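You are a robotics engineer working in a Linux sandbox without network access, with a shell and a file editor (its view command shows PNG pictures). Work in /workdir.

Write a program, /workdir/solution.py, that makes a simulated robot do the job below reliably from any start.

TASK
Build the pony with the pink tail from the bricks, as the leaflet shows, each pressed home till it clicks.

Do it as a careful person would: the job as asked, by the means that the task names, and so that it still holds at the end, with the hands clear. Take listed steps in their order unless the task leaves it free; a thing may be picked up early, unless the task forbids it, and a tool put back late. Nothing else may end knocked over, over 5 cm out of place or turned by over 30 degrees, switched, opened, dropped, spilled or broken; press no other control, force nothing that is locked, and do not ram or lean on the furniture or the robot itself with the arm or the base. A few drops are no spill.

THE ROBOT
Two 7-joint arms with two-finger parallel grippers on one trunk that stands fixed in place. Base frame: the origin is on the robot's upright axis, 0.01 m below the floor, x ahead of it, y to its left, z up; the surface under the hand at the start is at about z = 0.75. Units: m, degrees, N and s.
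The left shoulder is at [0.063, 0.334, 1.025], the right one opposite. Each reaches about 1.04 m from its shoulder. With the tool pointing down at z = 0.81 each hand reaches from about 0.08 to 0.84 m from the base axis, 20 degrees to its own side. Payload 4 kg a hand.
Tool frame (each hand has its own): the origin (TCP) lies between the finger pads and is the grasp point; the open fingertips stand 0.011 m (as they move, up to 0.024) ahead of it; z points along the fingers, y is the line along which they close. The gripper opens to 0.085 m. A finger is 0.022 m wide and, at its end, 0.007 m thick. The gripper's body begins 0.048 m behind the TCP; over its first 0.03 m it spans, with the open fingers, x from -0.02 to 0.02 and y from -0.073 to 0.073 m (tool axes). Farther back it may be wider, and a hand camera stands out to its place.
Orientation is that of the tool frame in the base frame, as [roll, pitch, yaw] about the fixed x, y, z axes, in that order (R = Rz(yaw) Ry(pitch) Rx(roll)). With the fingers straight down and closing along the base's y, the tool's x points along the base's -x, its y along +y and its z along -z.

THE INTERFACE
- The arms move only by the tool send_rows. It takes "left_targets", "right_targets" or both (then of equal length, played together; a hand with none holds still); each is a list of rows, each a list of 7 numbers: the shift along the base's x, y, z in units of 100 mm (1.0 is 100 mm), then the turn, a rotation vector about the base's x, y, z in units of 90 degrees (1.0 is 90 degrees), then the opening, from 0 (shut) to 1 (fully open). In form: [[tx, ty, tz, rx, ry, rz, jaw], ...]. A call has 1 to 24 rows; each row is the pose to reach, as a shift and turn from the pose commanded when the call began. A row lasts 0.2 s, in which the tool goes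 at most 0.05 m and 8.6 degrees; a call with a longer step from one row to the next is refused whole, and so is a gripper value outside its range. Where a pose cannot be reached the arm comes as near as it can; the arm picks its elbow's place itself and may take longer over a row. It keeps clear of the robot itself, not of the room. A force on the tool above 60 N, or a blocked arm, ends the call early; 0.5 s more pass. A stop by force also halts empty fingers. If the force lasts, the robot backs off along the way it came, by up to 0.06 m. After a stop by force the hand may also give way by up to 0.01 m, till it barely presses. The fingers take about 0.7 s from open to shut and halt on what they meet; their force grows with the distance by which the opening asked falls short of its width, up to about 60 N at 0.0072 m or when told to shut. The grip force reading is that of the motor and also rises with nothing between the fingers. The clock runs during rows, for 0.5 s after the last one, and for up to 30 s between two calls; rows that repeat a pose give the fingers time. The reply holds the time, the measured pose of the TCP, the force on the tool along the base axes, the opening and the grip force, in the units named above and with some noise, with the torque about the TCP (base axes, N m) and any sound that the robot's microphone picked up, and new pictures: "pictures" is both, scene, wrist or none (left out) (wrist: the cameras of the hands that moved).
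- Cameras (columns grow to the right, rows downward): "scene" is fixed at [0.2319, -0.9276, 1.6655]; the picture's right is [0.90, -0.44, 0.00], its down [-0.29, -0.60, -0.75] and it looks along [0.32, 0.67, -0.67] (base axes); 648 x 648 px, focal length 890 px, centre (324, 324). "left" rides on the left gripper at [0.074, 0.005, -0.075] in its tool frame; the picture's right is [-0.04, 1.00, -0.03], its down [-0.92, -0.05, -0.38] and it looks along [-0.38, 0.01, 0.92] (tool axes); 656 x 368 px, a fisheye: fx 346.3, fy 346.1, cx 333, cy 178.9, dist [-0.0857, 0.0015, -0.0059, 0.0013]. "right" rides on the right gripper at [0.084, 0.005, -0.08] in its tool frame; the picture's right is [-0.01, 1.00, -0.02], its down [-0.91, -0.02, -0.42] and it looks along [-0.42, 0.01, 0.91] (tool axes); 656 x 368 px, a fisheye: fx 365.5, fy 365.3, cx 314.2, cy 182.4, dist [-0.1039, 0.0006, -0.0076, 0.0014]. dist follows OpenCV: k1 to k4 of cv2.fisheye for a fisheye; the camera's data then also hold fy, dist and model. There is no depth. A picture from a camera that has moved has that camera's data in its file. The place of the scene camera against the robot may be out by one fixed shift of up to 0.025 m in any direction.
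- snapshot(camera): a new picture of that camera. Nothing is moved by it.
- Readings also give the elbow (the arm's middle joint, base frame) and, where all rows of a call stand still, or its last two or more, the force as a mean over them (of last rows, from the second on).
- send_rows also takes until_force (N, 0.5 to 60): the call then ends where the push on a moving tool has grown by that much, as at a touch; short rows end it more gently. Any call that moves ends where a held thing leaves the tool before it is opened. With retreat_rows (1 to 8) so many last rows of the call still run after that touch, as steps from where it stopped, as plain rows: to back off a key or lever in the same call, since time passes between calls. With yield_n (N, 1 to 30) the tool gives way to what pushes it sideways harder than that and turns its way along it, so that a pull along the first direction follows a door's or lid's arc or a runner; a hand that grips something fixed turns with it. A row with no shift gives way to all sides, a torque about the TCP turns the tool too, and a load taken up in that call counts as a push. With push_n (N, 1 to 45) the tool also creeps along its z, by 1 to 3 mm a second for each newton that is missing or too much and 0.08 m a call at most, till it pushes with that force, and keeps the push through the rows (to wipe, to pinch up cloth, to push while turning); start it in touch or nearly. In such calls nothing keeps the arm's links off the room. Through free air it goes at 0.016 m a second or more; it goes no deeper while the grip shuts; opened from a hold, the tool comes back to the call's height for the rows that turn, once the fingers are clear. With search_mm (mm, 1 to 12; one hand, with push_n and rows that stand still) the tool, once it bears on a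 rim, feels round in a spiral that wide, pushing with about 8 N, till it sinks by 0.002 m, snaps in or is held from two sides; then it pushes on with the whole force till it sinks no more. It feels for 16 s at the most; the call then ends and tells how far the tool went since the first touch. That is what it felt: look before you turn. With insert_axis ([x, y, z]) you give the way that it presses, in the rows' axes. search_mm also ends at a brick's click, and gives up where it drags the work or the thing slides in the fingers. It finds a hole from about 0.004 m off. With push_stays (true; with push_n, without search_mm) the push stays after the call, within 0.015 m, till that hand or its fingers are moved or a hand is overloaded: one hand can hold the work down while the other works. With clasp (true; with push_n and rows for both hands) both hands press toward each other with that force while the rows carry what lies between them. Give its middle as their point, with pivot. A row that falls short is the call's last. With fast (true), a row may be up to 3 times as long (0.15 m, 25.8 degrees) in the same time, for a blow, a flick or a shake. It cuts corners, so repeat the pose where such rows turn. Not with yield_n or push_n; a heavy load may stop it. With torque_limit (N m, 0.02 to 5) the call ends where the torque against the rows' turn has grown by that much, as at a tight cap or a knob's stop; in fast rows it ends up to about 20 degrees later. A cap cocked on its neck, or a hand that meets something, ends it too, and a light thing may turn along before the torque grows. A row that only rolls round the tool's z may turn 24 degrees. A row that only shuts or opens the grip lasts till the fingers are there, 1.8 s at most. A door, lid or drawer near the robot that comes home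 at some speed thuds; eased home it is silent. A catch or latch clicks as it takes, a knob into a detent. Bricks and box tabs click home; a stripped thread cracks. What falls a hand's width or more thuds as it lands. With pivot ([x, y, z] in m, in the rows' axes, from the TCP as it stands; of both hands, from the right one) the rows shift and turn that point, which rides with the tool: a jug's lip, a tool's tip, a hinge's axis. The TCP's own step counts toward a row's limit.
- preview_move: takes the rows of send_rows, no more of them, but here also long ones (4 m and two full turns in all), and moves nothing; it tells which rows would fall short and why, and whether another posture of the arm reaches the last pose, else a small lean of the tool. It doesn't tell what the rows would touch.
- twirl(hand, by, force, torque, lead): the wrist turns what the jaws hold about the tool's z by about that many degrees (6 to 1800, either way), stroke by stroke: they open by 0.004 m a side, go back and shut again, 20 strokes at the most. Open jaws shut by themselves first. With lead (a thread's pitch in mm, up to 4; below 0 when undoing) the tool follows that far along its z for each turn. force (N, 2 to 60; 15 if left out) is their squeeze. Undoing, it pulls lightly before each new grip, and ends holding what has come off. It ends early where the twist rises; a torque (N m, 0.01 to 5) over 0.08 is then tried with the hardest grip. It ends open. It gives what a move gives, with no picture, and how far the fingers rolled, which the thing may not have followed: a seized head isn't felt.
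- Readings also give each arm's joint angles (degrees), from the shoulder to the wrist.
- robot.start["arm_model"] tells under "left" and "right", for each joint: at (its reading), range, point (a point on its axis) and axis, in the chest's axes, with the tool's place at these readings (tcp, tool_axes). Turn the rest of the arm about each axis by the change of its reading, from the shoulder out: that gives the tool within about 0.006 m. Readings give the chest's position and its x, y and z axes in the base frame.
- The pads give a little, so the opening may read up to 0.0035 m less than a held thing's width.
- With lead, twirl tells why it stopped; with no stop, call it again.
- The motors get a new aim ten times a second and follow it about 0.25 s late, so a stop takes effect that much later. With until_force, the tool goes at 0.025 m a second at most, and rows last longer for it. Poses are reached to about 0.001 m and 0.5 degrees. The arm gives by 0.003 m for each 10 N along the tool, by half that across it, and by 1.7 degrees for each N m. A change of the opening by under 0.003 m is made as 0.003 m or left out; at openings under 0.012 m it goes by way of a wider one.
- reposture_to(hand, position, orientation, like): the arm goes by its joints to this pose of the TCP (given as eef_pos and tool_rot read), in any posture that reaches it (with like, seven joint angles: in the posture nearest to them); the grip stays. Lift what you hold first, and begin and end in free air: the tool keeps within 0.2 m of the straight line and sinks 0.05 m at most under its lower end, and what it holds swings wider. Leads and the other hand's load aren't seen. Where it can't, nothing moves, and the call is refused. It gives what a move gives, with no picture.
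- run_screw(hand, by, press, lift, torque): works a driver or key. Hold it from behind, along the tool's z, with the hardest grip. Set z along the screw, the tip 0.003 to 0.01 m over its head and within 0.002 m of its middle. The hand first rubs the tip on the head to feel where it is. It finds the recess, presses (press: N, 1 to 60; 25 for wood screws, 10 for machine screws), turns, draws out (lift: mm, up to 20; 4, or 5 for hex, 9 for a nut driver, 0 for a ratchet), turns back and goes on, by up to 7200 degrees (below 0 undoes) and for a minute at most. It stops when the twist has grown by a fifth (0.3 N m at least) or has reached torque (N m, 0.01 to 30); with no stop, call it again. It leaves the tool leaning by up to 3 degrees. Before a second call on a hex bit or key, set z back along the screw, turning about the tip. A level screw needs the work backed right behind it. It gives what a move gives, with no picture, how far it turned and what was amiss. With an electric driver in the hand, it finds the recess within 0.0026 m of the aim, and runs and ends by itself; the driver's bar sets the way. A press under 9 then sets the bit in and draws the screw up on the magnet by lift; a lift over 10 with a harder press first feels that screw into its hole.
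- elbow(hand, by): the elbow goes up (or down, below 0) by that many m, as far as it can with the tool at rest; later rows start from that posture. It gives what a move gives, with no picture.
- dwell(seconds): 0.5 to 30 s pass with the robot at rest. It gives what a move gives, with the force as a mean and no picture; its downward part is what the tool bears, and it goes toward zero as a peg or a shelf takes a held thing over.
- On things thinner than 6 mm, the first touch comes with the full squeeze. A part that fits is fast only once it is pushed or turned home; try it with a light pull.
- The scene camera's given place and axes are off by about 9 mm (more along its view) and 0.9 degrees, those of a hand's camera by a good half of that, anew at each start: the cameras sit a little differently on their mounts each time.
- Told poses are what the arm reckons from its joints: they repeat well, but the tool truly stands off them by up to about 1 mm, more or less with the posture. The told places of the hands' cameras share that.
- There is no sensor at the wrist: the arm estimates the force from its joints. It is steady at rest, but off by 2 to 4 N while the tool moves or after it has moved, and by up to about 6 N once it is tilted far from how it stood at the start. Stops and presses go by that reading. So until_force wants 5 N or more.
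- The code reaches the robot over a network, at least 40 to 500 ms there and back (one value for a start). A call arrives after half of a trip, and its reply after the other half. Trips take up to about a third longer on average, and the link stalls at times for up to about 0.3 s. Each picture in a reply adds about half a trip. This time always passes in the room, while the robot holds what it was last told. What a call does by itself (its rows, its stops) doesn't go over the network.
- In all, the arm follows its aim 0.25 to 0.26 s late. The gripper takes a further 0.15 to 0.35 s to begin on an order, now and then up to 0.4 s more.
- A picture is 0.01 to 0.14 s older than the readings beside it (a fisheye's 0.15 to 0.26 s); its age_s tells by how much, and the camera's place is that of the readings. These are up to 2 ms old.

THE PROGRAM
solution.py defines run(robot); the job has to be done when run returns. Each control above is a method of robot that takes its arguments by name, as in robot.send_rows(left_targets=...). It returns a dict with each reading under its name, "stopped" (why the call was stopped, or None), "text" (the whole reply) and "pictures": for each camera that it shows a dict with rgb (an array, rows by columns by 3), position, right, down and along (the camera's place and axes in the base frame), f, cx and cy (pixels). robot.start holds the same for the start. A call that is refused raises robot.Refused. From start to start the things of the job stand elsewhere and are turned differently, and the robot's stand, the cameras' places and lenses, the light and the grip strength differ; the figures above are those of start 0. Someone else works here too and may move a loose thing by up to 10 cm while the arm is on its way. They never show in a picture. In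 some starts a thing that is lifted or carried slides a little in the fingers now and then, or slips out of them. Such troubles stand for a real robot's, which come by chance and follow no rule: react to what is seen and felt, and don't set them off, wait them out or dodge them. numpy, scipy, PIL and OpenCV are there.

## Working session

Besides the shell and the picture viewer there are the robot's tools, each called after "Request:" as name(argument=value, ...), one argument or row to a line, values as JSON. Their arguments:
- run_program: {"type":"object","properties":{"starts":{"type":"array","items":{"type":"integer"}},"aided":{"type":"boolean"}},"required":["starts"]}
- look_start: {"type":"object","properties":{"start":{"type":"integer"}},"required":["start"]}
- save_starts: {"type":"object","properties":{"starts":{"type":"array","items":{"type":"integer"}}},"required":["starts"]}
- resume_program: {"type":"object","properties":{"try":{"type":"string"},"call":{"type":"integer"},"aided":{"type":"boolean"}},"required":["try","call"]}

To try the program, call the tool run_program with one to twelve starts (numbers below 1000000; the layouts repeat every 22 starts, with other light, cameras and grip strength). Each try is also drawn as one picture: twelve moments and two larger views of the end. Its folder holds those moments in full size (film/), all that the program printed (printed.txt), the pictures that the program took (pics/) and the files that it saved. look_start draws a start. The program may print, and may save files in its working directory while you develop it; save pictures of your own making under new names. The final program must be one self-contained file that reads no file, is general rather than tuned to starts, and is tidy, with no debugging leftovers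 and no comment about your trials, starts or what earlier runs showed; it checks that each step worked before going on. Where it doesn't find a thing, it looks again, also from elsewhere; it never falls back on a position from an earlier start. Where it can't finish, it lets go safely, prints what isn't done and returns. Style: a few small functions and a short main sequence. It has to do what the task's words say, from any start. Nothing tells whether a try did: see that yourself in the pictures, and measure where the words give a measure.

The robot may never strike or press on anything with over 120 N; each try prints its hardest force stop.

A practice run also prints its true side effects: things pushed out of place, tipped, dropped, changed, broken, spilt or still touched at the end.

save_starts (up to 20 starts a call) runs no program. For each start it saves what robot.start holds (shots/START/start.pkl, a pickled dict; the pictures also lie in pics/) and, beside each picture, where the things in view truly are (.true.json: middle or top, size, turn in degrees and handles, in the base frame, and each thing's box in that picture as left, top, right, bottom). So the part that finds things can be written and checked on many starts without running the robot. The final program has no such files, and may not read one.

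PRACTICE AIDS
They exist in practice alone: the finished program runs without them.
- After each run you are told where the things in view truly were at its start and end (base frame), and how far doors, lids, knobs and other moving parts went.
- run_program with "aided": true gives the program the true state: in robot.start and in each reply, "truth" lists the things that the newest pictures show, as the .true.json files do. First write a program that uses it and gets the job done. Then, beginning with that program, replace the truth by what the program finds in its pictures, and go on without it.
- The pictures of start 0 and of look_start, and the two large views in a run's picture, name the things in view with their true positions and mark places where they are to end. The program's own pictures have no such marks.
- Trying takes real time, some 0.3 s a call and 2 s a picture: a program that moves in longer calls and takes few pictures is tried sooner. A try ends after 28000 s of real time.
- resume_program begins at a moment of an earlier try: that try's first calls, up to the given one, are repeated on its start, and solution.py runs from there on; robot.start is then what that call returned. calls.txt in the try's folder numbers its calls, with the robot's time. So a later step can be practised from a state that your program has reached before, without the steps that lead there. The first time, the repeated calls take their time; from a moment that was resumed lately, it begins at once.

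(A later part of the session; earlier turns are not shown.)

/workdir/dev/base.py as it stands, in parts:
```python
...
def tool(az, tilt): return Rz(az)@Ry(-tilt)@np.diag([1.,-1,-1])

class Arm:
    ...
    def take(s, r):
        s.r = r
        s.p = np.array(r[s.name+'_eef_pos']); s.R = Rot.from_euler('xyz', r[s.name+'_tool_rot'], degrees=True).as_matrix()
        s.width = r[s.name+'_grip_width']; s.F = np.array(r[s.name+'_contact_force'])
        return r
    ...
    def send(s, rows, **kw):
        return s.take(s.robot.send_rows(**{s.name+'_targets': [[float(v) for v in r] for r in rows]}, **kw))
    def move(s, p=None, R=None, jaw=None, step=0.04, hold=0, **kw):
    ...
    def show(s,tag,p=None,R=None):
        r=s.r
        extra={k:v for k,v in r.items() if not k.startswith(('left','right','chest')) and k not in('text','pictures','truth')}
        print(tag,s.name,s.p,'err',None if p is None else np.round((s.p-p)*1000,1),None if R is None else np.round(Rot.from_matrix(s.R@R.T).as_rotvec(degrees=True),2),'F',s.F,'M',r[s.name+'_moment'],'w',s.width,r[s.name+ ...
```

Request:
run_program(
  starts=[0,2,5,7,8,10,12,13,15,18,19,33],
  aided=true,
)

```text
start 0: the program ran to its end; ended at 90 s after 38 calls; force stops 0; side effects: none; picture: runs/007_start0/film.png
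truly, at the start (base frame, m): green base plate middle [0.673, -0.129, 0.755], turned -108.0 degrees; purple two-by-two brick middle [0.603, 0.186, 0.762], turned 122.0 degrees; purple two-by-two brick middle [0.729, 0.243, 0.762], turned 70.0 degrees; pink round brick middle [0.536, -0.188, 0.762], turned 96.0 degrees; white two-by-two brick middle [0.687, -0.253, 0.762], turned -85.0 degrees; white two-by-two brick middle [0.523, 0.147, 0.762], turned -86.0 degrees; pink round brick middle [0.71, 0.042, 0.762], turned 78.0 degrees; white two-by-six brick middle [0.661, 0.125, 0.762], turned 79.0 degrees; pink two-by-two sloped brick middle [0.607, -0.391, 0.762], turned -87.0 degrees; white two-by-two sloped brick middle [0.531, -0.288, 0.762], turned -75.0 degrees; teal two-by-two building plate middle [0.714, 0.099, 0.755], turned 55.0 degrees; white two-by-two brick middle [0.513, -0.387, 0.762], turned 64.0 degrees; yellow two-by-two building tile middle [0.658, 0.029, 0.753], turned -78.0 degrees; white two-by-two brick middle [0.835, 0.226, 0.762], turned 91.0 degrees; white two-by-three brick middle [0.534, 0.088, 0.762], turned 175.0 degrees; pink two-by-two sloped brick middle [0.669, 0.227, 0.762], turned -98.0 degrees
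truly, at the end (base frame, m): green base plate middle [0.673, -0.129, 0.755], turned -108.0 degrees; purple two-by-two brick middle [0.603, 0.186, 0.762], turned 122.0 degrees; purple two-by-two brick middle [0.729, 0.243, 0.762], turned 70.0 degrees; pink round brick middle [0.536, -0.188, 0.762], turned 96.0 degrees; white two-by-two brick middle [0.687, -0.253, 0.762], turned -85.0 degrees; white two-by-two brick middle [0.523, 0.147, 0.762], turned -86.0 degrees; pink round brick middle [0.71, 0.042, 0.762], turned 78.0 degrees; white two-by-six brick middle [0.661, 0.125, 0.762], turned 79.0 degrees; pink two-by-two sloped brick middle [0.607, -0.391, 0.762], turned -87.0 degrees; white two-by-two sloped brick middle [0.531, -0.288, 0.762], turned -75.0 degrees; teal two-by-two building plate middle [0.714, 0.099, 0.755], turned 55.0 degrees; white two-by-two brick middle [0.513, -0.387, 0.762], turned 64.0 degrees; yellow two-by-two building tile middle [0.658, 0.029, 0.753], turned -78.0 degrees; white two-by-two brick middle [0.835, 0.226, 0.762], turned 91.0 degrees; white two-by-three brick middle [0.534, 0.088, 0.762], turned 175.0 degrees; pink two-by-two sloped brick middle [0.669, 0.227, 0.762], turned -98.0 degrees

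start 2: the program ran to its end; ended at 103 s after 38 calls; force stops 0; side effects: none; picture: runs/007_start2/film.png
truly, at the start (base frame, m): green base plate middle [0.663, -0.081, 0.751], turned -89.0 degrees; purple two-by-two brick middle [0.595, -0.367, 0.757], turned 86.0 degrees; purple two-by-two brick middle [0.684, 0.196, 0.757], turned 94.0 degrees; pink round brick middle [0.749, -0.342, 0.757], turned 82.0 degrees; white two-by-two brick middle [0.529, 0.124, 0.757], turned -79.0 degrees; white two-by-two brick middle [0.542, -0.129, 0.757], turned -101.0 degrees; pink round brick middle [0.665, -0.26, 0.757], turned 84.0 degrees; white two-by-six brick middle [0.575, 0.012, 0.757], turned 65.0 degrees; pink two-by-two sloped brick middle [0.632, 0.131, 0.757], turned -91.0 degrees; white two-by-two sloped brick middle [0.7, -0.219, 0.757], turned -77.0 degrees; teal two-by-two building plate middle [0.784, 0.162, 0.751], turned 101.0 degrees; white two-by-two brick middle [0.712, 0.081, 0.757], turned 38.0 degrees; yellow two-by-two building tile middle [0.688, 0.259, 0.749], turned -78.0 degrees; white two-by-two brick middle [0.622, -0.417, 0.757], turned 88.0 degrees; white two-by-three brick middle [0.577, -0.288, 0.757], turned -101.0 degrees; pink two-by-two sloped brick middle [0.764, 0.112, 0.757], turned -86.0 degrees
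truly, at the end (base frame, m): green base plate middle [0.663, -0.081, 0.751], turned -89.0 degrees; purple two-by-two brick middle [0.595, -0.367, 0.757], turned 86.0 degrees; purple two-by-two brick middle [0.684, 0.196, 0.757], turned 94.0 degrees; pink round brick middle [0.749, -0.342, 0.757], turned 82.0 degrees; white two-by-two brick middle [0.529, 0.124, 0.757], turned -79.0 degrees; white two-by-two brick middle [0.542, -0.129, 0.757], turned -101.0 degrees; pink round brick middle [0.665, -0.26, 0.757], turned 84.0 degrees; white two-by-six brick middle [0.575, 0.012, 0.757], turned 65.0 degrees; pink two-by-two sloped brick middle [0.632, 0.131, 0.757], turned -91.0 degrees; white two-by-two sloped brick middle [0.7, -0.219, 0.757], turned -77.0 degrees; teal two-by-two building plate middle [0.784, 0.162, 0.751], turned 101.0 degrees; white two-by-two brick middle [0.712, 0.081, 0.757], turned 38.0 degrees; yellow two-by-two building tile middle [0.688, 0.259, 0.749], turned -78.0 degrees; white two-by-two brick middle [0.622, -0.417, 0.757], turned 88.0 degrees; white two-by-three brick middle [0.577, -0.288, 0.757], turned -101.0 degrees; pink two-by-two sloped brick middle [0.764, 0.112, 0.757], turned -86.0 degrees
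cal left [ 0.6033 -0.0794  0.8755] err [ 2.6  1.6 -5.8] [ 0.13  1.4  -3.15] F [0.9 0.4 0.3] M [-0.17, 0.27, -0.21] w 0.0852 0.2 {'stopped': None, 'clock': 38.7}
cal left [ 0.6034 -0.0795  0.8747] err [19.8 30.4 58. ] [ -3.07  20.82 -22.94] F [ 1.7 -0.1  0.8] M [-0.03, 0.34, -0.11] w 0.0852 0.0 {'stopped': None, 'clock': 39.9}
cal right [ 0.5891 -0.0599  0.837 ] err [ 5.5 -7.8 20.3] [1.63 5.78 5.75] F [-1.1  1.1  1.4] M [-0.26, -0.12, -0.04] w 0.0852 0.2 {'stopped': None, 'clock': 85.4}

start 5: the program ran to its end; ended at 89 s after 38 calls; force stops 0; side effects: none; picture: runs/007_start5/film.png
truly, at the start (base frame, m): green base plate middle [0.682, -0.032, 0.741], turned -97.0 degrees; purple two-by-two brick middle [0.689, -0.324, 0.747], turned 87.0 degrees; purple two-by-two brick middle [0.602, -0.254, 0.747], turned 89.0 degrees; pink round brick middle [0.749, -0.246, 0.747], turned 70.0 degrees; white two-by-two brick middle [0.552, -0.183, 0.747], turned -81.0 degrees; white two-by-two brick middle [0.829, 0.259, 0.747], turned -127.0 degrees; pink round brick middle [0.534, 0.139, 0.747], turned 95.0 degrees; white two-by-six brick middle [0.645, 0.148, 0.747], turned 83.0 degrees; pink two-by-two sloped brick middle [0.728, 0.135, 0.747], turned -93.0 degrees; white two-by-two sloped brick middle [0.752, -0.296, 0.747], turned -97.0 degrees; teal two-by-two building plate middle [0.733, 0.221, 0.741], turned 96.0 degrees; white two-by-two brick middle [0.813, 0.158, 0.747], turned 97.0 degrees; yellow two-by-two building tile middle [0.555, 0.19, 0.739], turned -73.0 degrees; white two-by-two brick middle [0.683, -0.248, 0.747], turned 104.0 degrees; white two-by-three brick middle [0.566, -0.104, 0.747], turned 88.0 degrees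; pink two-by-two sloped brick middle [0.548, 0.284, 0.747], turned -80.0 degrees
truly, at the end (base frame, m): green base plate middle [0.75, -0.094, 0.741], turned -95.0 degrees; purple two-by-two brick middle [0.689, -0.324, 0.747], turned 87.0 degrees; purple two-by-two brick middle [0.602, -0.254, 0.747], turned 89.0 degrees; pink round brick middle [0.749, -0.246, 0.747], turned 70.0 degrees; white two-by-two brick middle [0.552, -0.183, 0.747], turned -81.0 degrees; white two-by-two brick middle [0.829, 0.259, 0.747], turned -127.0 degrees; pink round brick middle [0.534, 0.139, 0.747], turned 95.0 degrees; white two-by-six brick middle [0.645, 0.148, 0.747], turned 83.0 degrees; pink two-by-two sloped brick middle [0.728, 0.135, 0.747], turned -93.0 degrees; white two-by-two sloped brick middle [0.752, -0.296, 0.747], turned -97.0 degrees; teal two-by-two building plate middle [0.733, 0.221, 0.741], turned 96.0 degrees; white two-by-two brick middle [0.813, 0.158, 0.747], turned 97.0 degrees; yellow two-by-two building tile middle [0.555, 0.19, 0.739], turned -73.0 degrees; white two-by-two brick middle [0.683, -0.248, 0.747], turned 104.0 degrees; white two-by-three brick middle [0.566, -0.104, 0.747], turned 88.0 degrees; pink two-by-two sloped brick middle [0.548, 0.284, 0.747], turned -80.0 degrees
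cal left [ 0.6171 -0.0354  0.8631] err [14.5 25.5 56.4] [ -3.25  17.27 -17.43] F [ 0.7 -0.2  0.6] M [0.22, 0.2, -0.12] w 0.0851 0.1 {'stopped': None, 'clock': 36.5}
cal right [ 0.626  -0.0361  0.8608] err [  6.3  -4.1 -10.5] [-0.08  3.    6.55] F [-0.5 -0.6 -3.5] M [0.1, -0.38, 0.0] w 0.0851 0.0 {'stopped': None, 'clock': 72.8}
cal right [ 0.626  -0.036   0.8606] err [ 23.4 -32.9  53.9] [ 2.71 23.05 26.24] F [-0.5 -0.7 -3.4] M [0.1, -0.38, -0.01] w 0.0851 0.1 {'stopped': None, 'clock': 73.6}

start 7: the program ran to its end; ended at 66 s after 38 calls; force stops 0; side effects: none; picture: runs/007_start7/film.png
truly, at the start (base frame, m): green base plate middle [0.674, -0.045, 0.745], turned -98.0 degrees; purple two-by-two brick middle [0.843, 0.194, 0.751], turned 40.0 degrees; purple two-by-two brick middle [0.538, -0.281, 0.751], turned 120.0 degrees; pink round brick middle [0.591, 0.207, 0.751], turned 82.0 degrees; white two-by-two brick middle [0.691, -0.306, 0.751], turned -58.0 degrees; white two-by-two brick middle [0.769, 0.153, 0.751], turned -62.0 degrees; pink round brick middle [0.711, 0.262, 0.751], turned 100.0 degrees; white two-by-six brick middle [0.656, 0.159, 0.751], turned 94.0 degrees; pink two-by-two sloped brick middle [0.559, 0.132, 0.751], turned -93.0 degrees; white two-by-two sloped brick middle [0.741, -0.253, 0.751], turned -96.0 degrees; teal two-by-two building plate middle [0.712, 0.137, 0.745], turned 75.0 degrees; white two-by-two brick middle [0.744, -0.379, 0.751], turned 70.0 degrees; yellow two-by-two building tile middle [0.717, 0.205, 0.743], turned -91.0 degrees; white two-by-two brick middle [0.599, -0.303, 0.751], turned 98.0 degrees; white two-by-three brick middle [0.586, -0.14, 0.751], turned -84.0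 degrees; pink two-by-two sloped brick middle [0.777, -0.12, 0.751], turned -104.0 degrees
truly, at the end (base frame, m): green base plate middle [0.674, -0.045, 0.745], turned -98.0 degrees; purple two-by-two brick middle [0.843, 0.194, 0.751], turned 40.0 degrees; purple two-by-two brick middle [0.538, -0.281, 0.751], turned 120.0 degrees; pink round brick middle [0.591, 0.207, 0.751], turned 82.0 degrees; white two-by-two brick middle [0.691, -0.306, 0.751], turned -58.0 degrees; white two-by-two brick middle [0.769, 0.153, 0.751], turned -62.0 degrees; pink round brick middle [0.711, 0.262, 0.751], turned 100.0 degrees; white two-by-six brick middle [0.656, 0.159, 0.751], turned 94.0 degrees; pink two-by-two sloped brick middle [0.559, 0.132, 0.751], turned -93.0 degrees; white two-by-two sloped brick middle [0.741, -0.253, 0.751], turned -96.0 degrees; teal two-by-two building plate middle [0.712, 0.137, 0.745], turned 75.0 degrees; white two-by-two brick middle [0.744, -0.379, 0.751], turned 70.0 degrees; yellow two-by-two building tile middle [0.717, 0.205, 0.743], turned -91.0 degrees; white two-by-two brick middle [0.599, -0.303, 0.751], turned 98.0 degrees; white two-by-three brick middle [0.586, -0.14, 0.751], turned -84.0 degrees; pink two-by-two sloped brick middle [0.777, -0.12, 0.751], turned -104.0 degrees
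0853 0.0 {'stopped': None, 'clock': 9.9}
survey left [0.5204 0.3372 1.0238] err [-229.6   47.2   73.8] [  20.64    9.11 -127.87] F [-0.5 -1.9  1.3] M [0.3, -0.34, 0.06] w 0.0853 0.0 {'stopped': None, 'clock': 10.9}
survey left [0.5198 0.3361 1.0241] err [-230.2  256.1   74.1] [  20.58    9.17 -127.48] F [-1.3 -0.4 -0.5] M [0.08, -0.36, 0.04] w 0.0853 0.0 {'stopped': None, 'clock': 11.9}
survey left [0.5199 0.3367 1.0228] err [-40.1 256.7  72.8] [  20.58    9.17 -127.48] F [-1.1 -0.7  1.6] M [0.21, -0.33, 0.04] w 0.0853 0.0 {'stopped': None, 'clock': 12.8}
leaf left [0.5189 0.3359 1.0217] err [-201.1  185.9   71.7] [  57.8    26.75 -117.25] F [0.5 0.2 1.6] M [0.05, -0.01, 0.07] w 0.0853 0.0 {'stopped': None, 'clock': 13.8}
cal left [0.519  0.3344 1.0197] err [-155.   310.6  204.8] [ 32.38 -12.28 -36.85] F [ 0.2 -0.2  1.6] M [0.11, -0.02, 0.09] w 0.0853 0.1 {'stopped': None, 'clock': 14.8}
cal left [0.5191 0.3344 1.0187] err [-87.5 312.  207.2] [ 53.26   2.1  -77.36] F [-0.7 -0.3  1.1] M [0.1, -0.18, 0.12] w 0.0853 0.1 {'stopped': None, 'clock': 15.8}
cal left [0.5183 0.3341 1.0176] err [-126.7  358.8  200. ] [ 10.13   0.36 -93.  ] F [ 0.6 -1.2  0.5] M [0.18, -0.05, 0.12] w 0.0853 0.0 {'stopped': None, 'clock': 16.8}
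cal left [0.518  0.3327 1.0167] err [-93.7 377.7 141.4] [  27.33   11.38 -125.2 ] F [0.4 0.  1.3] M [-0.02, -0.05, 0.2] w 0.0853 0.0 {'stopped': None, 'clock': 17.7}
cal left [0.5171 0.3321 1.0156] err [-77.5 406.  204.9] [  47.9    32.65 -137.9 ] F [ 0.2 -1.1  1.1] M [0.19, -0.07, 0.2] w 0.0853 0.1 {'stopped': None, 'clock': 18.7}
close purple two-by-two brick left [0.5165 0.3326 1.0129] err [-298.8  105.6  190.5] [ 31.06  -1.36 -75.04] F [-2. -1.  2.] M [0.13, -0.56, 0.14] w 0.0511 0.0 {'stopped': None, 'clock': 21.1}
close pink round brick left [0.5166 0.3327 1.0118] err [-31.8 119.7 189.4] [  32.85   11.15 -115.33] F [-0.5  0.2  1.4] M [0.0, -0.34, 0.14] w 0.0511 0.0 {'stopped': None, 'clock': 22.0}
close white two-by-two brick left [0.5155 0.3327 1.0102] err [-215.5  199.9  187.8] [  31.5    23.85 -149.62] F [ 0.3 -0.5  1.6] M [0.13, -0.18, 0.1] w 0.0511 0.1 {'stopped': None, 'clock': 23.0}
close white two-by-six brick left [0.5153 0.3324 1.0097] err [-97.8 176.4 187.3] [  32.6    15.31 -126.14] F [ 0.   0.5 -0.2] M [0.0, -0.15, 0.16] w 0.0511 0.1 {'stopped': None, 'clock': 24.0}
cal right [ 0.6026 -0.0292  0.8404] err [  8.  -13.1  29.7] [2.45 8.88 9.18] F [ 2.2  0.2 -1.6] M [0.12, 0.24, 0.07] w 0.0853 0.1 {'stopped': None, 'clock': 52.2}

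start 8: the program ran to its end; ended at 88 s after 38 calls; force stops 0; side effects: none; picture: runs/007_start8/film.png
truly, at the start (base frame, m): green base plate middle [0.639, -0.031, 0.748], turned -88.0 degrees; purple two-by-two brick middle [0.735, -0.159, 0.755], turned 82.0 degrees; purple two-by-two brick middle [0.774, 0.212, 0.755], turned 81.0 degrees; pink round brick middle [0.764, -0.221, 0.755], turned 90.0 degrees; white two-by-two brick middle [0.694, 0.107, 0.755], turned -80.0 degrees; white two-by-two brick middle [0.763, 0.316, 0.755], turned -90.0 degrees; pink round brick middle [0.829, -0.184, 0.755], turned 83.0 degrees; white two-by-six brick middle [0.604, 0.206, 0.755], turned 96.0 degrees; pink two-by-two sloped brick middle [0.849, -0.275, 0.755], turned -88.0 degrees; white two-by-two sloped brick middle [0.696, -0.353, 0.755], turned -57.0 degrees; teal two-by-two building plate middle [0.792, 0.135, 0.748], turned 75.0 degrees; white two-by-two brick middle [0.819, 0.044, 0.755], turned 82.0 degrees; yellow two-by-two building tile middle [0.514, 0.189, 0.746], turned -85.0 degrees; white two-by-two brick middle [0.604, -0.231, 0.755], turned 99.0 degrees; white two-by-three brick middle [0.541, -0.22, 0.755], turned -81.0 degrees; pink two-by-two sloped brick middle [0.691, 0.299, 0.755], turned -96.0 degrees
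truly, at the end (base frame, m): green base plate middle [0.639, -0.031, 0.748], turned -88.0 degrees; purple two-by-two brick middle [0.735, -0.159, 0.755], turned 82.0 degrees; purple two-by-two brick middle [0.774, 0.212, 0.755], turned 81.0 degrees; pink round brick middle [0.764, -0.221, 0.755], turned 90.0 degrees; white two-by-two brick middle [0.694, 0.107, 0.755], turned -80.0 degrees; white two-by-two brick middle [0.763, 0.316, 0.755], turned -90.0 degrees; pink round brick middle [0.829, -0.184, 0.755], turned 83.0 degrees; white two-by-six brick middle [0.604, 0.206, 0.755], turned 96.0 degrees; pink two-by-two sloped brick middle [0.849, -0.275, 0.755], turned -88.0 degrees; white two-by-two sloped brick middle [0.696, -0.353, 0.755], turned -57.0 degrees; teal two-by-two building plate middle [0.792, 0.135, 0.748], turned 75.0 degrees; white two-by-two brick middle [0.819, 0.044, 0.755], turned 82.0 degrees; yellow two-by-two building tile middle [0.514, 0.189, 0.746], turned -85.0 degrees; white two-by-two brick middle [0.604, -0.231, 0.755], turned 99.0 degrees; white two-by-three brick middle [0.541, -0.22, 0.755], turned -81.0 degrees; pink two-by-two sloped brick middle [0.691, 0.299, 0.755], turned -96.0 degrees
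cal right [ 0.5681 -0.0167  0.8457] err [  8.5 -14.6  32. ] [ 2.59  9.46 10.25] F [1.1 0.6 1.8] M [0.0, 0.57, -0.16] w 0.0853 0.1 {'stopped': None, 'clock': 74.9}

start 10: the program ran to its end; ended at 87 s after 38 calls; force stops 0; side effects: none; picture: runs/007_start10/film.png
truly, at the start (base frame, m): green base plate middle [0.687, 0.034, 0.753], turned -55.0 degrees; purple two-by-two brick middle [0.707, -0.248, 0.76], turned 113.0 degrees; purple two-by-two brick middle [0.603, 0.219, 0.76], turned 93.0 degrees; pink round brick middle [0.887, 0.333, 0.76], turned 100.0 degrees; white two-by-two brick middle [0.67, 0.395, 0.76], turned -107.0 degrees; white two-by-two brick middle [0.553, 0.348, 0.76], turned -111.0 degrees; pink round brick middle [0.602, -0.234, 0.76], turned 96.0 degrees; white two-by-six brick middle [0.755, 0.215, 0.76], turned 83.0 degrees; pink two-by-two sloped brick middle [0.77, -0.167, 0.76], turned -75.0 degrees; white two-by-two sloped brick middle [0.667, 0.17, 0.76], turned -39.0 degrees; teal two-by-two building plate middle [0.687, 0.241, 0.753], turned 137.0 degrees; white two-by-two brick middle [0.577, -0.031, 0.76], turned 111.0 degrees; yellow two-by-two building tile middle [0.745, 0.377, 0.751], turned -108.0 degrees; white two-by-two brick middle [0.63, 0.284, 0.76], turned 74.0 degrees; white two-by-three brick middle [0.67, -0.183, 0.76], turned 172.0 degrees; pink two-by-two sloped brick middle [0.588, -0.176, 0.76], turned -114.0 degrees
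truly, at the end (base frame, m): green base plate middle [0.687, 0.034, 0.753], turned -55.0 degrees; purple two-by-two brick middle [0.707, -0.248, 0.76], turned 113.0 degrees; purple two-by-two brick middle [0.603, 0.219, 0.76], turned 93.0 degrees; pink round brick middle [0.887, 0.333, 0.76], turned 100.0 degrees; white two-by-two brick middle [0.67, 0.395, 0.76], turned -107.0 degrees; white two-by-two brick middle [0.553, 0.348, 0.76], turned -111.0 degrees; pink round brick middle [0.602, -0.234, 0.76], turned 96.0 degrees; white two-by-six brick middle [0.755, 0.215, 0.76], turned 83.0 degrees; pink two-by-two sloped brick middle [0.77, -0.167, 0.76], turned -75.0 degrees; white two-by-two sloped brick middle [0.667, 0.17, 0.76], turned -39.0 degrees; teal two-by-two building plate middle [0.687, 0.241, 0.753], turned 137.0 degrees; white two-by-two brick middle [0.577, -0.031, 0.76], turned 111.0 degrees; yellow two-by-two building tile middle [0.745, 0.377, 0.751], turned -108.0 degrees; white two-by-two brick middle [0.63, 0.284, 0.76], turned 74.0 degrees; white two-by-three brick middle [0.67, -0.183, 0.76], turned 172.0 degrees; pink two-by-two sloped brick middle [0.588, -0.176, 0.76], turned -114.0 degrees
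cal left [0.6166 0.02   0.8519] err [ 9.  14.9 33.2] [ -2.84   9.5  -10.26] F [-1.5 -0.1  0.3] M [0.12, -0.06, 0.05] w 0.0851 0.0 {'stopped': None, 'clock': 35.8}
cal right [0.6412 0.0235 0.8548] err [ 16.5 -10.5 -28.5] [-1.4   7.3  17.44] F [ 1.6  0.9 -0.4] M [-0.24, -0.09, 0.28] w 0.0851 0.0 {'stopped': None, 'clock': 71.0}
cal right [0.6412 0.0237 0.8545] err [ 33.6 -39.2  35.8] [ 0.23 27.89 36.73] F [ 1.1  0.7 -0.3] M [-0.24, -0.1, 0.28] w 0.0851 0.0 {'stopped': None, 'clock': 71.8}

start 12: the program ran to its end; ended at 91 s after 38 calls; force stops 0; side effects: none; picture: runs/007_start12/film.png
truly, at the start (base frame, m): green base plate middle [0.683, 0.028, 0.751], turned -64.0 degrees; purple two-by-two brick middle [0.667, -0.251, 0.757], turned 103.0 degrees; purple two-by-two brick middle [0.566, -0.199, 0.757], turned 81.0 degrees; pink round brick middle [0.804, -0.132, 0.757], turned 88.0 degrees; white two-by-two brick middle [0.761, -0.299, 0.757], turned -86.0 degrees; white two-by-two brick middle [0.752, -0.111, 0.757], turned -94.0 degrees; pink round brick middle [0.678, -0.115, 0.757], turned 69.0 degrees; white two-by-six brick middle [0.638, 0.201, 0.757], turned 108.0 degrees; pink two-by-two sloped brick middle [0.627, -0.302, 0.757], turned -103.0 degrees; white two-by-two sloped brick middle [0.91, 0.266, 0.757], turned -95.0 degrees; teal two-by-two building plate middle [0.746, 0.183, 0.751], turned 140.0 degrees; white two-by-two brick middle [0.539, 0.233, 0.757], turned 74.0 degrees; yellow two-by-two building tile middle [0.622, 0.306, 0.749], turned -72.0 degrees; white two-by-two brick middle [0.779, 0.1, 0.757], turned 113.0 degrees; white two-by-three brick middle [0.694, 0.3, 0.757], turned 79.0 degrees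; pink two-by-two sloped brick middle [0.857, 0.159, 0.757], turned -44.0 degrees
truly, at the end (base frame, m): green base plate middle [0.683, 0.028, 0.751], turned -64.0 degrees; purple two-by-two brick middle [0.667, -0.251, 0.757], turned 103.0 degrees; purple two-by-two brick middle [0.566, -0.199, 0.757], turned 81.0 degrees; pink round brick middle [0.804, -0.132, 0.757], turned 88.0 degrees; white two-by-two brick middle [0.761, -0.299, 0.757], turned -86.0 degrees; white two-by-two brick middle [0.752, -0.111, 0.757], turned -94.0 degrees; pink round brick middle [0.678, -0.115, 0.757], turned 69.0 degrees; white two-by-six brick middle [0.689, 0.189, 0.757], turned 109.0 degrees; pink two-by-two sloped brick middle [0.627, -0.302, 0.757], turned -103.0 degrees; white two-by-two sloped brick middle [0.91, 0.266, 0.757], turned -95.0 degrees; teal two-by-two building plate middle [0.746, 0.183, 0.751], turned 140.0 degrees; white two-by-two brick middle [0.539, 0.233, 0.757], turned 74.0 degrees; yellow two-by-two building tile middle [0.622, 0.306, 0.749], turned -72.0 degrees; white two-by-two brick middle [0.779, 0.1, 0.757], turned 113.0 degrees; white two-by-three brick middle [0.694, 0.3, 0.757], turned 79.0 degrees; pink two-by-two sloped brick middle [0.857, 0.159, 0.757], turned -44.0 degrees
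cal left [0.6125 0.014  0.8525] err [ 8.9 14.9 35.8] [ -2.67  10.69 -11.1 ] F [ 0.4  0.8 -0.8] M [-0.02, -0.1, 0.09] w 0.0853 0.0 {'stopped': None, 'clock': 35.9}
cal right [0.6184 0.0324 0.8719] err [ 14.8 -24.5  55.2] [ 3.02 17.1  17.03] F [ 1.  -0.3  1. ] M [0.31, 0.35, 0.03] w 0.0853 0.1 {'stopped': None, 'clock': 78.2}
close pink round brick right [ 0.6526 -0.1006  0.8289] err [14.8 -1.   0.5] [-0.07 -0.19  3.6 ] F [1.9 0.2 0.4] M [0.36, 0.41, -0.11] w 0.0513 0.0 {'stopped': None, 'clock': 87.4}

start 13: the program ran to its end; ended at 103 s after 38 calls; force stops 0; side effects: none; picture: runs/007_start13/film.png
truly, at the start (base frame, m): green base plate middle [0.718, 0.051, 0.741], turned -107.0 degrees; purple two-by-two brick middle [0.738, -0.242, 0.748], turned 68.0 degrees; purple two-by-two brick middle [0.54, -0.082, 0.748], turned 140.0 degrees; pink round brick middle [0.548, -0.219, 0.748], turned 101.0 degrees; white two-by-two brick middle [0.572, 0.21, 0.748], turned -91.0 degrees; white two-by-two brick middle [0.523, 0.244, 0.748], turned -81.0 degrees; pink round brick middle [0.65, -0.188, 0.748], turned 90.0 degrees; white two-by-six brick middle [0.641, 0.192, 0.748], turned 106.0 degrees; pink two-by-two sloped brick middle [0.77, 0.21, 0.748], turned -63.0 degrees; white two-by-two sloped brick middle [0.798, 0.343, 0.748], turned -105.0 degrees; teal two-by-two building plate middle [0.705, 0.221, 0.741], turned 96.0 degrees; white two-by-two brick middle [0.617, -0.041, 0.748], turned 123.0 degrees; yellow two-by-two building tile middle [0.596, 0.336, 0.739], turned -86.0 degrees; white two-by-two brick middle [0.72, 0.329, 0.748], turned 96.0 degrees; white two-by-three brick middle [0.601, 0.094, 0.748], turned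 -66.0 degrees; pink two-by-two sloped brick middle [0.638, -0.278, 0.748], turned -45.0 degrees
truly, at the end (base frame, m): green base plate middle [0.718, 0.051, 0.741], turned -107.0 degrees; purple two-by-two brick middle [0.738, -0.242, 0.748], turned 68.0 degrees; purple two-by-two brick middle [0.54, -0.082, 0.748], turned 140.0 degrees; pink round brick middle [0.548, -0.219, 0.748], turned 101.0 degrees; white two-by-two brick middle [0.572, 0.21, 0.748], turned -91.0 degrees; white two-by-two brick middle [0.523, 0.244, 0.748], turned -81.0 degrees; pink round brick middle [0.65, -0.188, 0.748], turned 90.0 degrees; white two-by-six brick middle [0.641, 0.192, 0.748], turned 106.0 degrees; pink two-by-two sloped brick middle [0.77, 0.21, 0.748], turned -63.0 degrees; white two-by-two sloped brick middle [0.798, 0.343, 0.748], turned -105.0 degrees; teal two-by-two building plate middle [0.705, 0.221, 0.741], turned 96.0 degrees; white two-by-two brick middle [0.617, -0.041, 0.748], turned 123.0 degrees; yellow two-by-two building tile middle [0.596, 0.336, 0.739], turned -86.0 degrees; white two-by-two brick middle [0.72, 0.329, 0.748], turned 96.0 degrees; white two-by-three brick middle [0.601, 0.094, 0.748], turned -66.0 degrees; pink two-by-two sloped brick middle [0.638, -0.278, 0.748], turned -45.0 degrees
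cal left [0.6469 0.0346 0.8365] err [ 8.3 12.5 29.8] [-2.23  8.94 -9.17] F [ 0.6  3.6 -2.9] M [-0.2, 0.06, -0.36] w 0.0852 0.0 {'stopped': None, 'clock': 40.8}
close pink two-by-two sloped brick left [0.7028 0.1887 0.8192] err [-28.9  -1.8  -0.2] [ 0.1   0.16 -2.19] F [-3.2  1.5 -2. ] M [-0.07, -0.24, -0.39] w 0.0512 0.0 {'stopped': None, 'clock': 51.6}

start 15: the program ran to its end; ended at 90 s after 37 calls; force stops 0; side effects: none; picture: runs/007_start15/film.png
truly, at the start (base frame, m): green base plate middle [0.687, -0.152, 0.744], turned -134.0 degrees; purple two-by-two brick middle [0.607, -0.282, 0.751], turned 98.0 degrees; purple two-by-two brick middle [0.609, 0.223, 0.751], turned 71.0 degrees; pink round brick middle [0.774, -0.337, 0.751], turned 103.0 degrees; white two-by-two brick middle [0.68, -0.362, 0.751], turned -69.0 degrees; white two-by-two brick middle [0.506, -0.343, 0.751], turned -117.0 degrees; pink round brick middle [0.679, -0.019, 0.751], turned 46.0 degrees; white two-by-six brick middle [0.531, 0.067, 0.751], turned 86.0 degrees; pink two-by-two sloped brick middle [0.656, 0.096, 0.751], turned -72.0 degrees; white two-by-two sloped brick middle [0.766, 0.058, 0.751], turned -101.0 degrees; teal two-by-two building plate middle [0.681, 0.223, 0.744], turned 72.0 degrees; white two-by-two brick middle [0.649, 0.153, 0.751], turned 89.0 degrees; yellow two-by-two building tile middle [0.718, 0.149, 0.742], turned -93.0 degrees; white two-by-two brick middle [0.525, -0.402, 0.751], turned 98.0 degrees; white two-by-three brick middle [0.725, -0.284, 0.751], turned 160.0 degrees; pink two-by-two sloped brick middle [0.599, -0.353, 0.751], turned -117.0 degrees
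truly, at the end (base frame, m): green base plate middle [0.687, -0.152, 0.744], turned -134.0 degrees; purple two-by-two brick middle [0.607, -0.282, 0.751], turned 98.0 degrees; purple two-by-two brick middle [0.609, 0.223, 0.751], turned 71.0 degrees; pink round brick middle [0.774, -0.337, 0.751], turned 103.0 degrees; white two-by-two brick middle [0.68, -0.362, 0.751], turned -69.0 degrees; white two-by-two brick middle [0.506, -0.343, 0.751], turned -117.0 degrees; pink round brick middle [0.679, -0.019, 0.751], turned 46.0 degrees; white two-by-six brick middle [0.531, 0.067, 0.751], turned 86.0 degrees; pink two-by-two sloped brick middle [0.656, 0.096, 0.751], turned -72.0 degrees; white two-by-two sloped brick middle [0.766, 0.058, 0.751], turned -101.0 degrees; teal two-by-two building plate middle [0.681, 0.223, 0.744], turned 72.0 degrees; white two-by-two brick middle [0.649, 0.153, 0.751], turned 89.0 degrees; yellow two-by-two building tile middle [0.718, 0.149, 0.742], turned -93.0 degrees; white two-by-two brick middle [0.525, -0.402, 0.751], turned 98.0 degrees; white two-by-three brick middle [0.725, -0.284, 0.751], turned 160.0 degrees; pink two-by-two sloped brick middle [0.599, -0.353, 0.751], turned -117.0 degrees

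start 18: the program ran to its end; ended at 93 s after 38 calls; force stops 0; side effects: none; picture: runs/007_start18/film.png
truly, at the start (base frame, m): green base plate middle [0.689, -0.115, 0.743], turned -77.0 degrees; purple two-by-two brick middle [0.748, -0.368, 0.749], turned 81.0 degrees; purple two-by-two brick middle [0.538, -0.197, 0.749], turned 108.0 degrees; pink round brick middle [0.557, -0.407, 0.749], turned 98.0 degrees; white two-by-two brick middle [0.813, 0.067, 0.749], turned -84.0 degrees; white two-by-two brick middle [0.713, -0.244, 0.749], turned -89.0 degrees; pink round brick middle [0.938, 0.175, 0.749], turned 88.0 degrees; white two-by-six brick middle [0.662, 0.069, 0.749], turned 71.0 degrees; pink two-by-two sloped brick middle [0.543, -0.133, 0.749], turned -58.0 degrees; white two-by-two sloped brick middle [0.731, 0.091, 0.749], turned -86.0 degrees; teal two-by-two building plate middle [0.804, 0.187, 0.743], turned 97.0 degrees; white two-by-two brick middle [0.635, 0.155, 0.749], turned 88.0 degrees; yellow two-by-two building tile middle [0.652, 0.215, 0.741], turned -102.0 degrees; white two-by-two brick middle [0.619, -0.301, 0.749], turned 97.0 degrees; white two-by-three brick middle [0.75, 0.212, 0.749], turned -94.0 degrees; pink two-by-two sloped brick middle [0.552, 0.13, 0.749], turned -69.0 degrees
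truly, at the end (base frame, m): green base plate middle [0.689, -0.115, 0.743], turned -77.0 degrees; purple two-by-two brick middle [0.748, -0.368, 0.749], turned 81.0 degrees; purple two-by-two brick middle [0.538, -0.197, 0.749], turned 108.0 degrees; pink round brick middle [0.557, -0.407, 0.749], turned 98.0 degrees; white two-by-two brick middle [0.813, 0.067, 0.749], turned -84.0 degrees; white two-by-two brick middle [0.713, -0.244, 0.749], turned -89.0 degrees; pink round brick middle [0.938, 0.175, 0.749], turned 88.0 degrees; white two-by-six brick middle [0.662, 0.069, 0.749], turned 71.0 degrees; pink two-by-two sloped brick middle [0.543, -0.133, 0.749], turned -58.0 degrees; white two-by-two sloped brick middle [0.731, 0.091, 0.749], turned -86.0 degrees; teal two-by-two building plate middle [0.804, 0.187, 0.743], turned 97.0 degrees; white two-by-two brick middle [0.635, 0.155, 0.749], turned 88.0 degrees; yellow two-by-two building tile middle [0.652, 0.215, 0.741], turned -102.0 degrees; white two-by-two brick middle [0.619, -0.301, 0.749], turned 97.0 degrees; white two-by-three brick middle [0.75, 0.212, 0.749], turned -94.0 degrees; pink two-by-two sloped brick middle [0.552, 0.13, 0.749], turned -69.0 degrees
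cal right [ 0.612  -0.0892  0.8171] err [ 2.4 -3.1  8.4] [0.45 2.59 2.65] F [0.7 1.3 1.3] M [0.03, 0.1, 0.13] w 0.0852 0.0 {'stopped': None, 'clock': 77.4}

start 19: the program ran to its end; ended at 89 s after 37 calls; force stops 0; side effects: none; picture: runs/007_start19/film.png
truly, at the start (base frame, m): green base plate middle [0.755, -0.011, 0.753], turned -81.0 degrees; purple two-by-two brick middle [0.768, 0.175, 0.76], turned 108.0 degrees; purple two-by-two brick middle [0.627, 0.277, 0.76], turned 64.0 degrees; pink round brick middle [0.541, 0.265, 0.76], turned 58.0 degrees; white two-by-two brick middle [0.667, -0.228, 0.76], turned -84.0 degrees; white two-by-two brick middle [0.817, -0.147, 0.76], turned -125.0 degrees; pink round brick middle [0.787, -0.225, 0.76], turned 106.0 degrees; white two-by-six brick middle [0.585, 0.097, 0.76], turned 117.0 degrees; pink two-by-two sloped brick middle [0.687, 0.174, 0.76], turned -56.0 degrees; white two-by-two sloped brick middle [0.727, -0.232, 0.76], turned -90.0 degrees; teal two-by-two building plate middle [0.695, 0.275, 0.753], turned 94.0 degrees; white two-by-two brick middle [0.594, -0.3, 0.76], turned 110.0 degrees; yellow two-by-two building tile middle [0.687, 0.355, 0.751], turned -91.0 degrees; white two-by-two brick middle [0.828, 0.34, 0.76], turned 93.0 degrees; white two-by-three brick middle [0.594, -0.201, 0.76], turned 2.0 degrees; pink two-by-two sloped brick middle [0.597, -0.059, 0.76], turned -84.0 degrees
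truly, at the end (base frame, m): green base plate middle [0.755, -0.011, 0.753], turned -81.0 degrees; purple two-by-two brick middle [0.768, 0.175, 0.76], turned 108.0 degrees; purple two-by-two brick middle [0.627, 0.277, 0.76], turned 64.0 degrees; pink round brick middle [0.541, 0.265, 0.76], turned 58.0 degrees; white two-by-two brick middle [0.667, -0.228, 0.76], turned -84.0 degrees; white two-by-two brick middle [0.817, -0.147, 0.76], turned -125.0 degrees; pink round brick middle [0.787, -0.225, 0.76], turned 106.0 degrees; white two-by-six brick middle [0.585, 0.097, 0.76], turned 117.0 degrees; pink two-by-two sloped brick middle [0.687, 0.174, 0.76], turned -56.0 degrees; white two-by-two sloped brick middle [0.727, -0.232, 0.76], turned -90.0 degrees; teal two-by-two building plate middle [0.695, 0.275, 0.753], turned 94.0 degrees; white two-by-two brick middle [0.594, -0.3, 0.76], turned 110.0 degrees; yellow two-by-two building tile middle [0.687, 0.355, 0.751], turned -91.0 degrees; white two-by-two brick middle [0.828, 0.34, 0.76], turned 93.0 degrees; white two-by-three brick middle [0.594, -0.201, 0.76], turned 2.0 degrees; pink two-by-two sloped brick middle [0.597, -0.059, 0.76], turned -84.0 degrees
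cal left [ 0.6903 -0.0148  0.8762] err [14.7 25.1 57.5] [ -3.59  17.51 -17.79] F [ 1.1  2.5 -2. ] M [-0.41, -0.07, -0.2] w 0.0853 0.0 {'stopped': None, 'clock': 35.8}
cal right [ 0.6882 -0.0039  0.8673] err [ 12.6 -21.8  48.6] [ 3.22 14.39 14.72] F [-0.8 -0.6  0.2] M [0.09, -0.21, 0.07] w 0.0853 0.1 {'stopped': None, 'clock': 75.4}

start 33: the program ran to its end; ended at 104 s after 38 calls; force stops 0; side effects: none; picture: runs/007_start33/film.png
truly, at the start (base frame, m): green base plate middle [0.689, 0.039, 0.75], turned -55.0 degrees; purple two-by-two brick middle [0.762, -0.324, 0.757], turned 85.0 degrees; purple two-by-two brick middle [0.575, 0.197, 0.757], turned 67.0 degrees; pink round brick middle [0.826, 0.255, 0.757], turned 88.0 degrees; white two-by-two brick middle [0.748, -0.255, 0.757], turned -95.0 degrees; white two-by-two brick middle [0.739, -0.159, 0.757], turned -77.0 degrees; pink round brick middle [0.573, -0.203, 0.757], turned 119.0 degrees; white two-by-six brick middle [0.634, 0.225, 0.757], turned 107.0 degrees; pink two-by-two sloped brick middle [0.697, -0.106, 0.757], turned -79.0 degrees; white two-by-two sloped brick middle [0.773, 0.204, 0.757], turned -59.0 degrees; teal two-by-two building plate middle [0.711, 0.297, 0.75], turned 113.0 degrees; white two-by-two brick middle [0.585, -0.136, 0.757], turned 114.0 degrees; yellow two-by-two building tile middle [0.632, 0.309, 0.748], turned -84.0 degrees; white two-by-two brick middle [0.839, 0.312, 0.757], turned 63.0 degrees; white two-by-three brick middle [0.872, 0.204, 0.757], turned -79.0 degrees; pink two-by-two sloped brick middle [0.804, -0.207, 0.757], turned -62.0 degrees
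truly, at the end (base frame, m): green base plate middle [0.689, 0.039, 0.75], turned -55.0 degrees; purple two-by-two brick middle [0.762, -0.324, 0.757], turned 85.0 degrees; purple two-by-two brick middle [0.575, 0.197, 0.757], turned 67.0 degrees; pink round brick middle [0.826, 0.255, 0.757], turned 88.0 degrees; white two-by-two brick middle [0.748, -0.255, 0.757], turned -95.0 degrees; white two-by-two brick middle [0.739, -0.159, 0.757], turned -77.0 degrees; pink round brick middle [0.573, -0.203, 0.757], turned 119.0 degrees; white two-by-six brick middle [0.634, 0.225, 0.757], turned 107.0 degrees; pink two-by-two sloped brick middle [0.697, -0.106, 0.757], turned -79.0 degrees; white two-by-two sloped brick middle [0.773, 0.204, 0.757], turned -59.0 degrees; teal two-by-two building plate middle [0.711, 0.297, 0.75], turned 113.0 degrees; white two-by-two brick middle [0.585, -0.136, 0.757], turned 114.0 degrees; yellow two-by-two building tile middle [0.632, 0.309, 0.748], turned -84.0 degrees; white two-by-two brick middle [0.839, 0.312, 0.757], turned 63.0 degrees; white two-by-three brick middle [0.872, 0.204, 0.757], turned -79.0 degrees; pink two-by-two sloped brick middle [0.804, -0.207, 0.757], turned -62.0 degrees
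cal left [0.6179 0.0237 0.8481] err [ 8.3 13.6 32.4] [-2.68  9.65 -9.85] F [-0.4  3.  -2.2] M [-0.42, -0.1, -0.19] w 0.0851 0.1 {'stopped': None, 'clock': 40.5}
close white two-by-two sloped brick left [0.6837 0.1929 0.8276] err [-52.4  11.1  -0.8] [ 0.22  0.12 -5.33] F [ 0.8  2.6 -1. ] M [-0.31, 0.01, -0.22] w 0.0511 0.1 {'stopped': None, 'clock': 52.7}
```

```bash
cd /workdir && mkdir -p data && for d in runs/007_*; do cp $d/pics.pkl data/${d#*start}.pkl; done
python3 -c "
import pickle,numpy as np
for s in (0,1,3,7,16,29,38):
    d=pickle.load(open(f'shots/{s}/start.pkl','rb')); print(s,d['left_joint angles'],d['right_joint angles'])
"; head -c 600 runs/007_start7/printed.txt
cat dev/base.py > solution.py; cat >> solution.py <<'EOF'
def run(robot):
    L, Rr = Arm(robot,'left'), Arm(robot,'right')
    T=robot.start['truth']
    b=[t for t in T if 'base' in t['name']][0]; c=np.array(b['centre'])
    def pv(a,p,R):
        row=[*((p-a.p)*10),*(Rot.from_matrix(R@a.R.T).as_rotvec(degrees=True)/90),a.jaw]
        r=robot.preview_move(**{a.name+'_targets':[[float(v) for v in row]]}); print('PREVIEW',{k:v for k,v in r.items() if k!='text'})
    def look(a,p,R,tag,**kw):
        t=a.r['clock']
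        r=a.move(p,R,**kw)
        print(tag,a.name,np.round(p,2),round(a.az(R)),r[a.name+'_joint angles'],r[a.name+'_elbow'],round(r['clock']-t,1))
        if np.linalg.norm(a.p-p)>0.003 or r['stopped']:
            print('  SHORT',np.round(a.p-p,3),[l for l in r['text'].split('\n') if not l.startswith(('left_','right_','chest'))]); pv(a,p,R)
    for a in (L,Rr):
        R=tool(0,22)
        r=a.take(robot.reposture_to(hand=a.name,position=[0.5,0.45*a.side,1.0],orientation=list(Rot.from_matrix(R).as_euler('xyz',degrees=True)),like=[-15,10,0,110,0,38,0]))
        a.show('rep'); print(r[a.name+'_joint angles'])
    for a in (L,Rr):
        for az,t,d in [(-90,40,0.19),(-45,55,0.21),(-35,15,0.17),(0,30,0.24),(20,50,0.2)]:
            R=tool(az*a.side,t); p=c-R@(np.array([0.08,0,-0.078])+d*np.array([-0.38,0,0.925]))
            look(a,p,R,'cal')
        a.move([0.55,0.2*a.side,0.9],tool(0,35))
        n=0
        for t in T:
            q=np.array(t['centre']); d=q-[0.06,0.33*a.side,0]
            if q[1]*a.side<0 or abs(q[1]-c[1])>0.27 or 'base' in t['name'] or np.hypot(*d[:2])>0.8 or n>=4: continue
            h=np.degrees(np.arctan2(d[1],d[0])); az=(t['yaw']-h+45)%90-45+h; R=tool(az,35); n+=1
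            look(a,q+[0,0,0.01]-0.075*R[:,2],R,'close',jaw=0.6)
        a.move(a.p+[0,0,0.12])
        if a is L:
            pv(a,np.array([0.9,0.3,0.78]),tool(0,20)); pv(a,np.array([0.7,0.3,0.78]),tool(0,20))
        a.move([0.50,0.45*a.side,1.0],tool(0,22),jaw=1)
    print(' '*3000)
EOF
```

```text
0 [39.4, 17.8, -5.3, 85.1, 1.7, 77.2, 135.1] [-42.4, 34.1, -81.9, 87.9, 33.7, 87.2, 140.2]
1 [30.3, 23.8, 56.5, 84.3, -19.8, 82.4, -153.4] [7.6, 34.1, -32.7, 68.8, 17.8, 81.9, 141.7]
3 [12.1, 34.6, -24.4, 73.2, 14.1, 75.1, 143.7] [27.5, 33.7, 65.2, 88.0, -31.0, 78.3, -139.6]
7 [26.8, 25.8, 41.8, 80.3, -17.2, 80.3, -165.0] [-13.8, 30.4, -50.4, 79.9, 23.3, 80.4, 143.5]
16 [29.3, 35.3, 56.9, 77.4, -29.3, 82.5, -153.8] [25.6, 23.7, -12.5, 75.8, 5.0, 81.0, 142.1]
29 [-14.3, 15.8, -26.0, 92.4, 7.2, 73.4, 167.0] [11.1, 23.3, -29.7, 81.4, 11.6, 78.3, 138.9]
38 [-50.2, 32.3, -84.1, 92.2, 32.1, 84.9, 144.0] [-3.0, 30.8, -38.5, 78.1, 19.1, 77.5, 144.4]
survey left [0.5205 0.3371 1.025 ] err [-39.5  37.1  75. ] [  20.36    8.89 -128.31] F [ 1.  -0.5  1.4] M [0.18, 0.02, 0.1] w 0.0853 0.0 {'stopped': None, 'clock': 9.9}
survey left [0.5204 0.3372 1.0238] err [-229.6   47.2   73.8] [  20.64    9.11 -127.87] F [-0.5 -1.9  1.3] M [0.3, -0.34, 0.06] w 0.0853 0.0 {'stopped': None, 'clock': 10.9}
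survey left [0.5198 0.3361 1.0241] err [-230.2  256.1   74.1] [  20.58    9.17 -127.48] F [-1.3 -0.4 -0.5] M [0.08, -0.36, 0.04] w 0.0853 0.0 {'stopped': None, 'clock': 11.9}
survey left [0.5199 0.3367 1.0228] err [-40.1 256.7  72.8] [  20.58    9.17 -127.4
```

Request:
run_program(
  starts=[33],
  aided=true,
)

```text
start 33: the program ran to its end; ended at 75 s after 28 calls; force stops 0; side effects: none; picture: runs/008_start33/film.png
truly, at the start (base frame, m): green base plate middle [0.689, 0.039, 0.75], turned -55.0 degrees; purple two-by-two brick middle [0.762, -0.324, 0.757], turned 85.0 degrees; purple two-by-two brick middle [0.575, 0.197, 0.757], turned 67.0 degrees; pink round brick middle [0.826, 0.255, 0.757], turned 88.0 degrees; white two-by-two brick middle [0.748, -0.255, 0.757], turned -95.0 degrees; white two-by-two brick middle [0.739, -0.159, 0.757], turned -77.0 degrees; pink round brick middle [0.573, -0.203, 0.757], turned 119.0 degrees; white two-by-six brick middle [0.634, 0.225, 0.757], turned 107.0 degrees; pink two-by-two sloped brick middle [0.697, -0.106, 0.757], turned -79.0 degrees; white two-by-two sloped brick middle [0.773, 0.204, 0.757], turned -59.0 degrees; teal two-by-two building plate middle [0.711, 0.297, 0.75], turned 113.0 degrees; white two-by-two brick middle [0.585, -0.136, 0.757], turned 114.0 degrees; yellow two-by-two building tile middle [0.632, 0.309, 0.748], turned -84.0 degrees; white two-by-two brick middle [0.839, 0.312, 0.757], turned 63.0 degrees; white two-by-three brick middle [0.872, 0.204, 0.757], turned -79.0 degrees; pink two-by-two sloped brick middle [0.804, -0.207, 0.757], turned -62.0 degrees
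truly, at the end (base frame, m): green base plate middle [0.689, 0.039, 0.75], turned -55.0 degrees; purple two-by-two brick middle [0.762, -0.324, 0.757], turned 85.0 degrees; purple two-by-two brick middle [0.575, 0.197, 0.757], turned 67.0 degrees; pink round brick middle [0.826, 0.255, 0.757], turned 88.0 degrees; white two-by-two brick middle [0.748, -0.255, 0.757], turned -95.0 degrees; white two-by-two brick middle [0.739, -0.159, 0.757], turned -77.0 degrees; pink round brick middle [0.573, -0.203, 0.757], turned 119.0 degrees; white two-by-six brick middle [0.634, 0.225, 0.757], turned 107.0 degrees; pink two-by-two sloped brick middle [0.697, -0.106, 0.757], turned -79.0 degrees; white two-by-two sloped brick middle [0.773, 0.204, 0.757], turned -59.0 degrees; teal two-by-two building plate middle [0.711, 0.297, 0.75], turned 113.0 degrees; white two-by-two brick middle [0.585, -0.136, 0.757], turned 114.0 degrees; yellow two-by-two building tile middle [0.632, 0.309, 0.748], turned -84.0 degrees; white two-by-two brick middle [0.839, 0.312, 0.757], turned 63.0 degrees; white two-by-three brick middle [0.872, 0.204, 0.757], turned -79.0 degrees; pink two-by-two sloped brick middle [0.804, -0.207, 0.757], turned -62.0 degrees
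```

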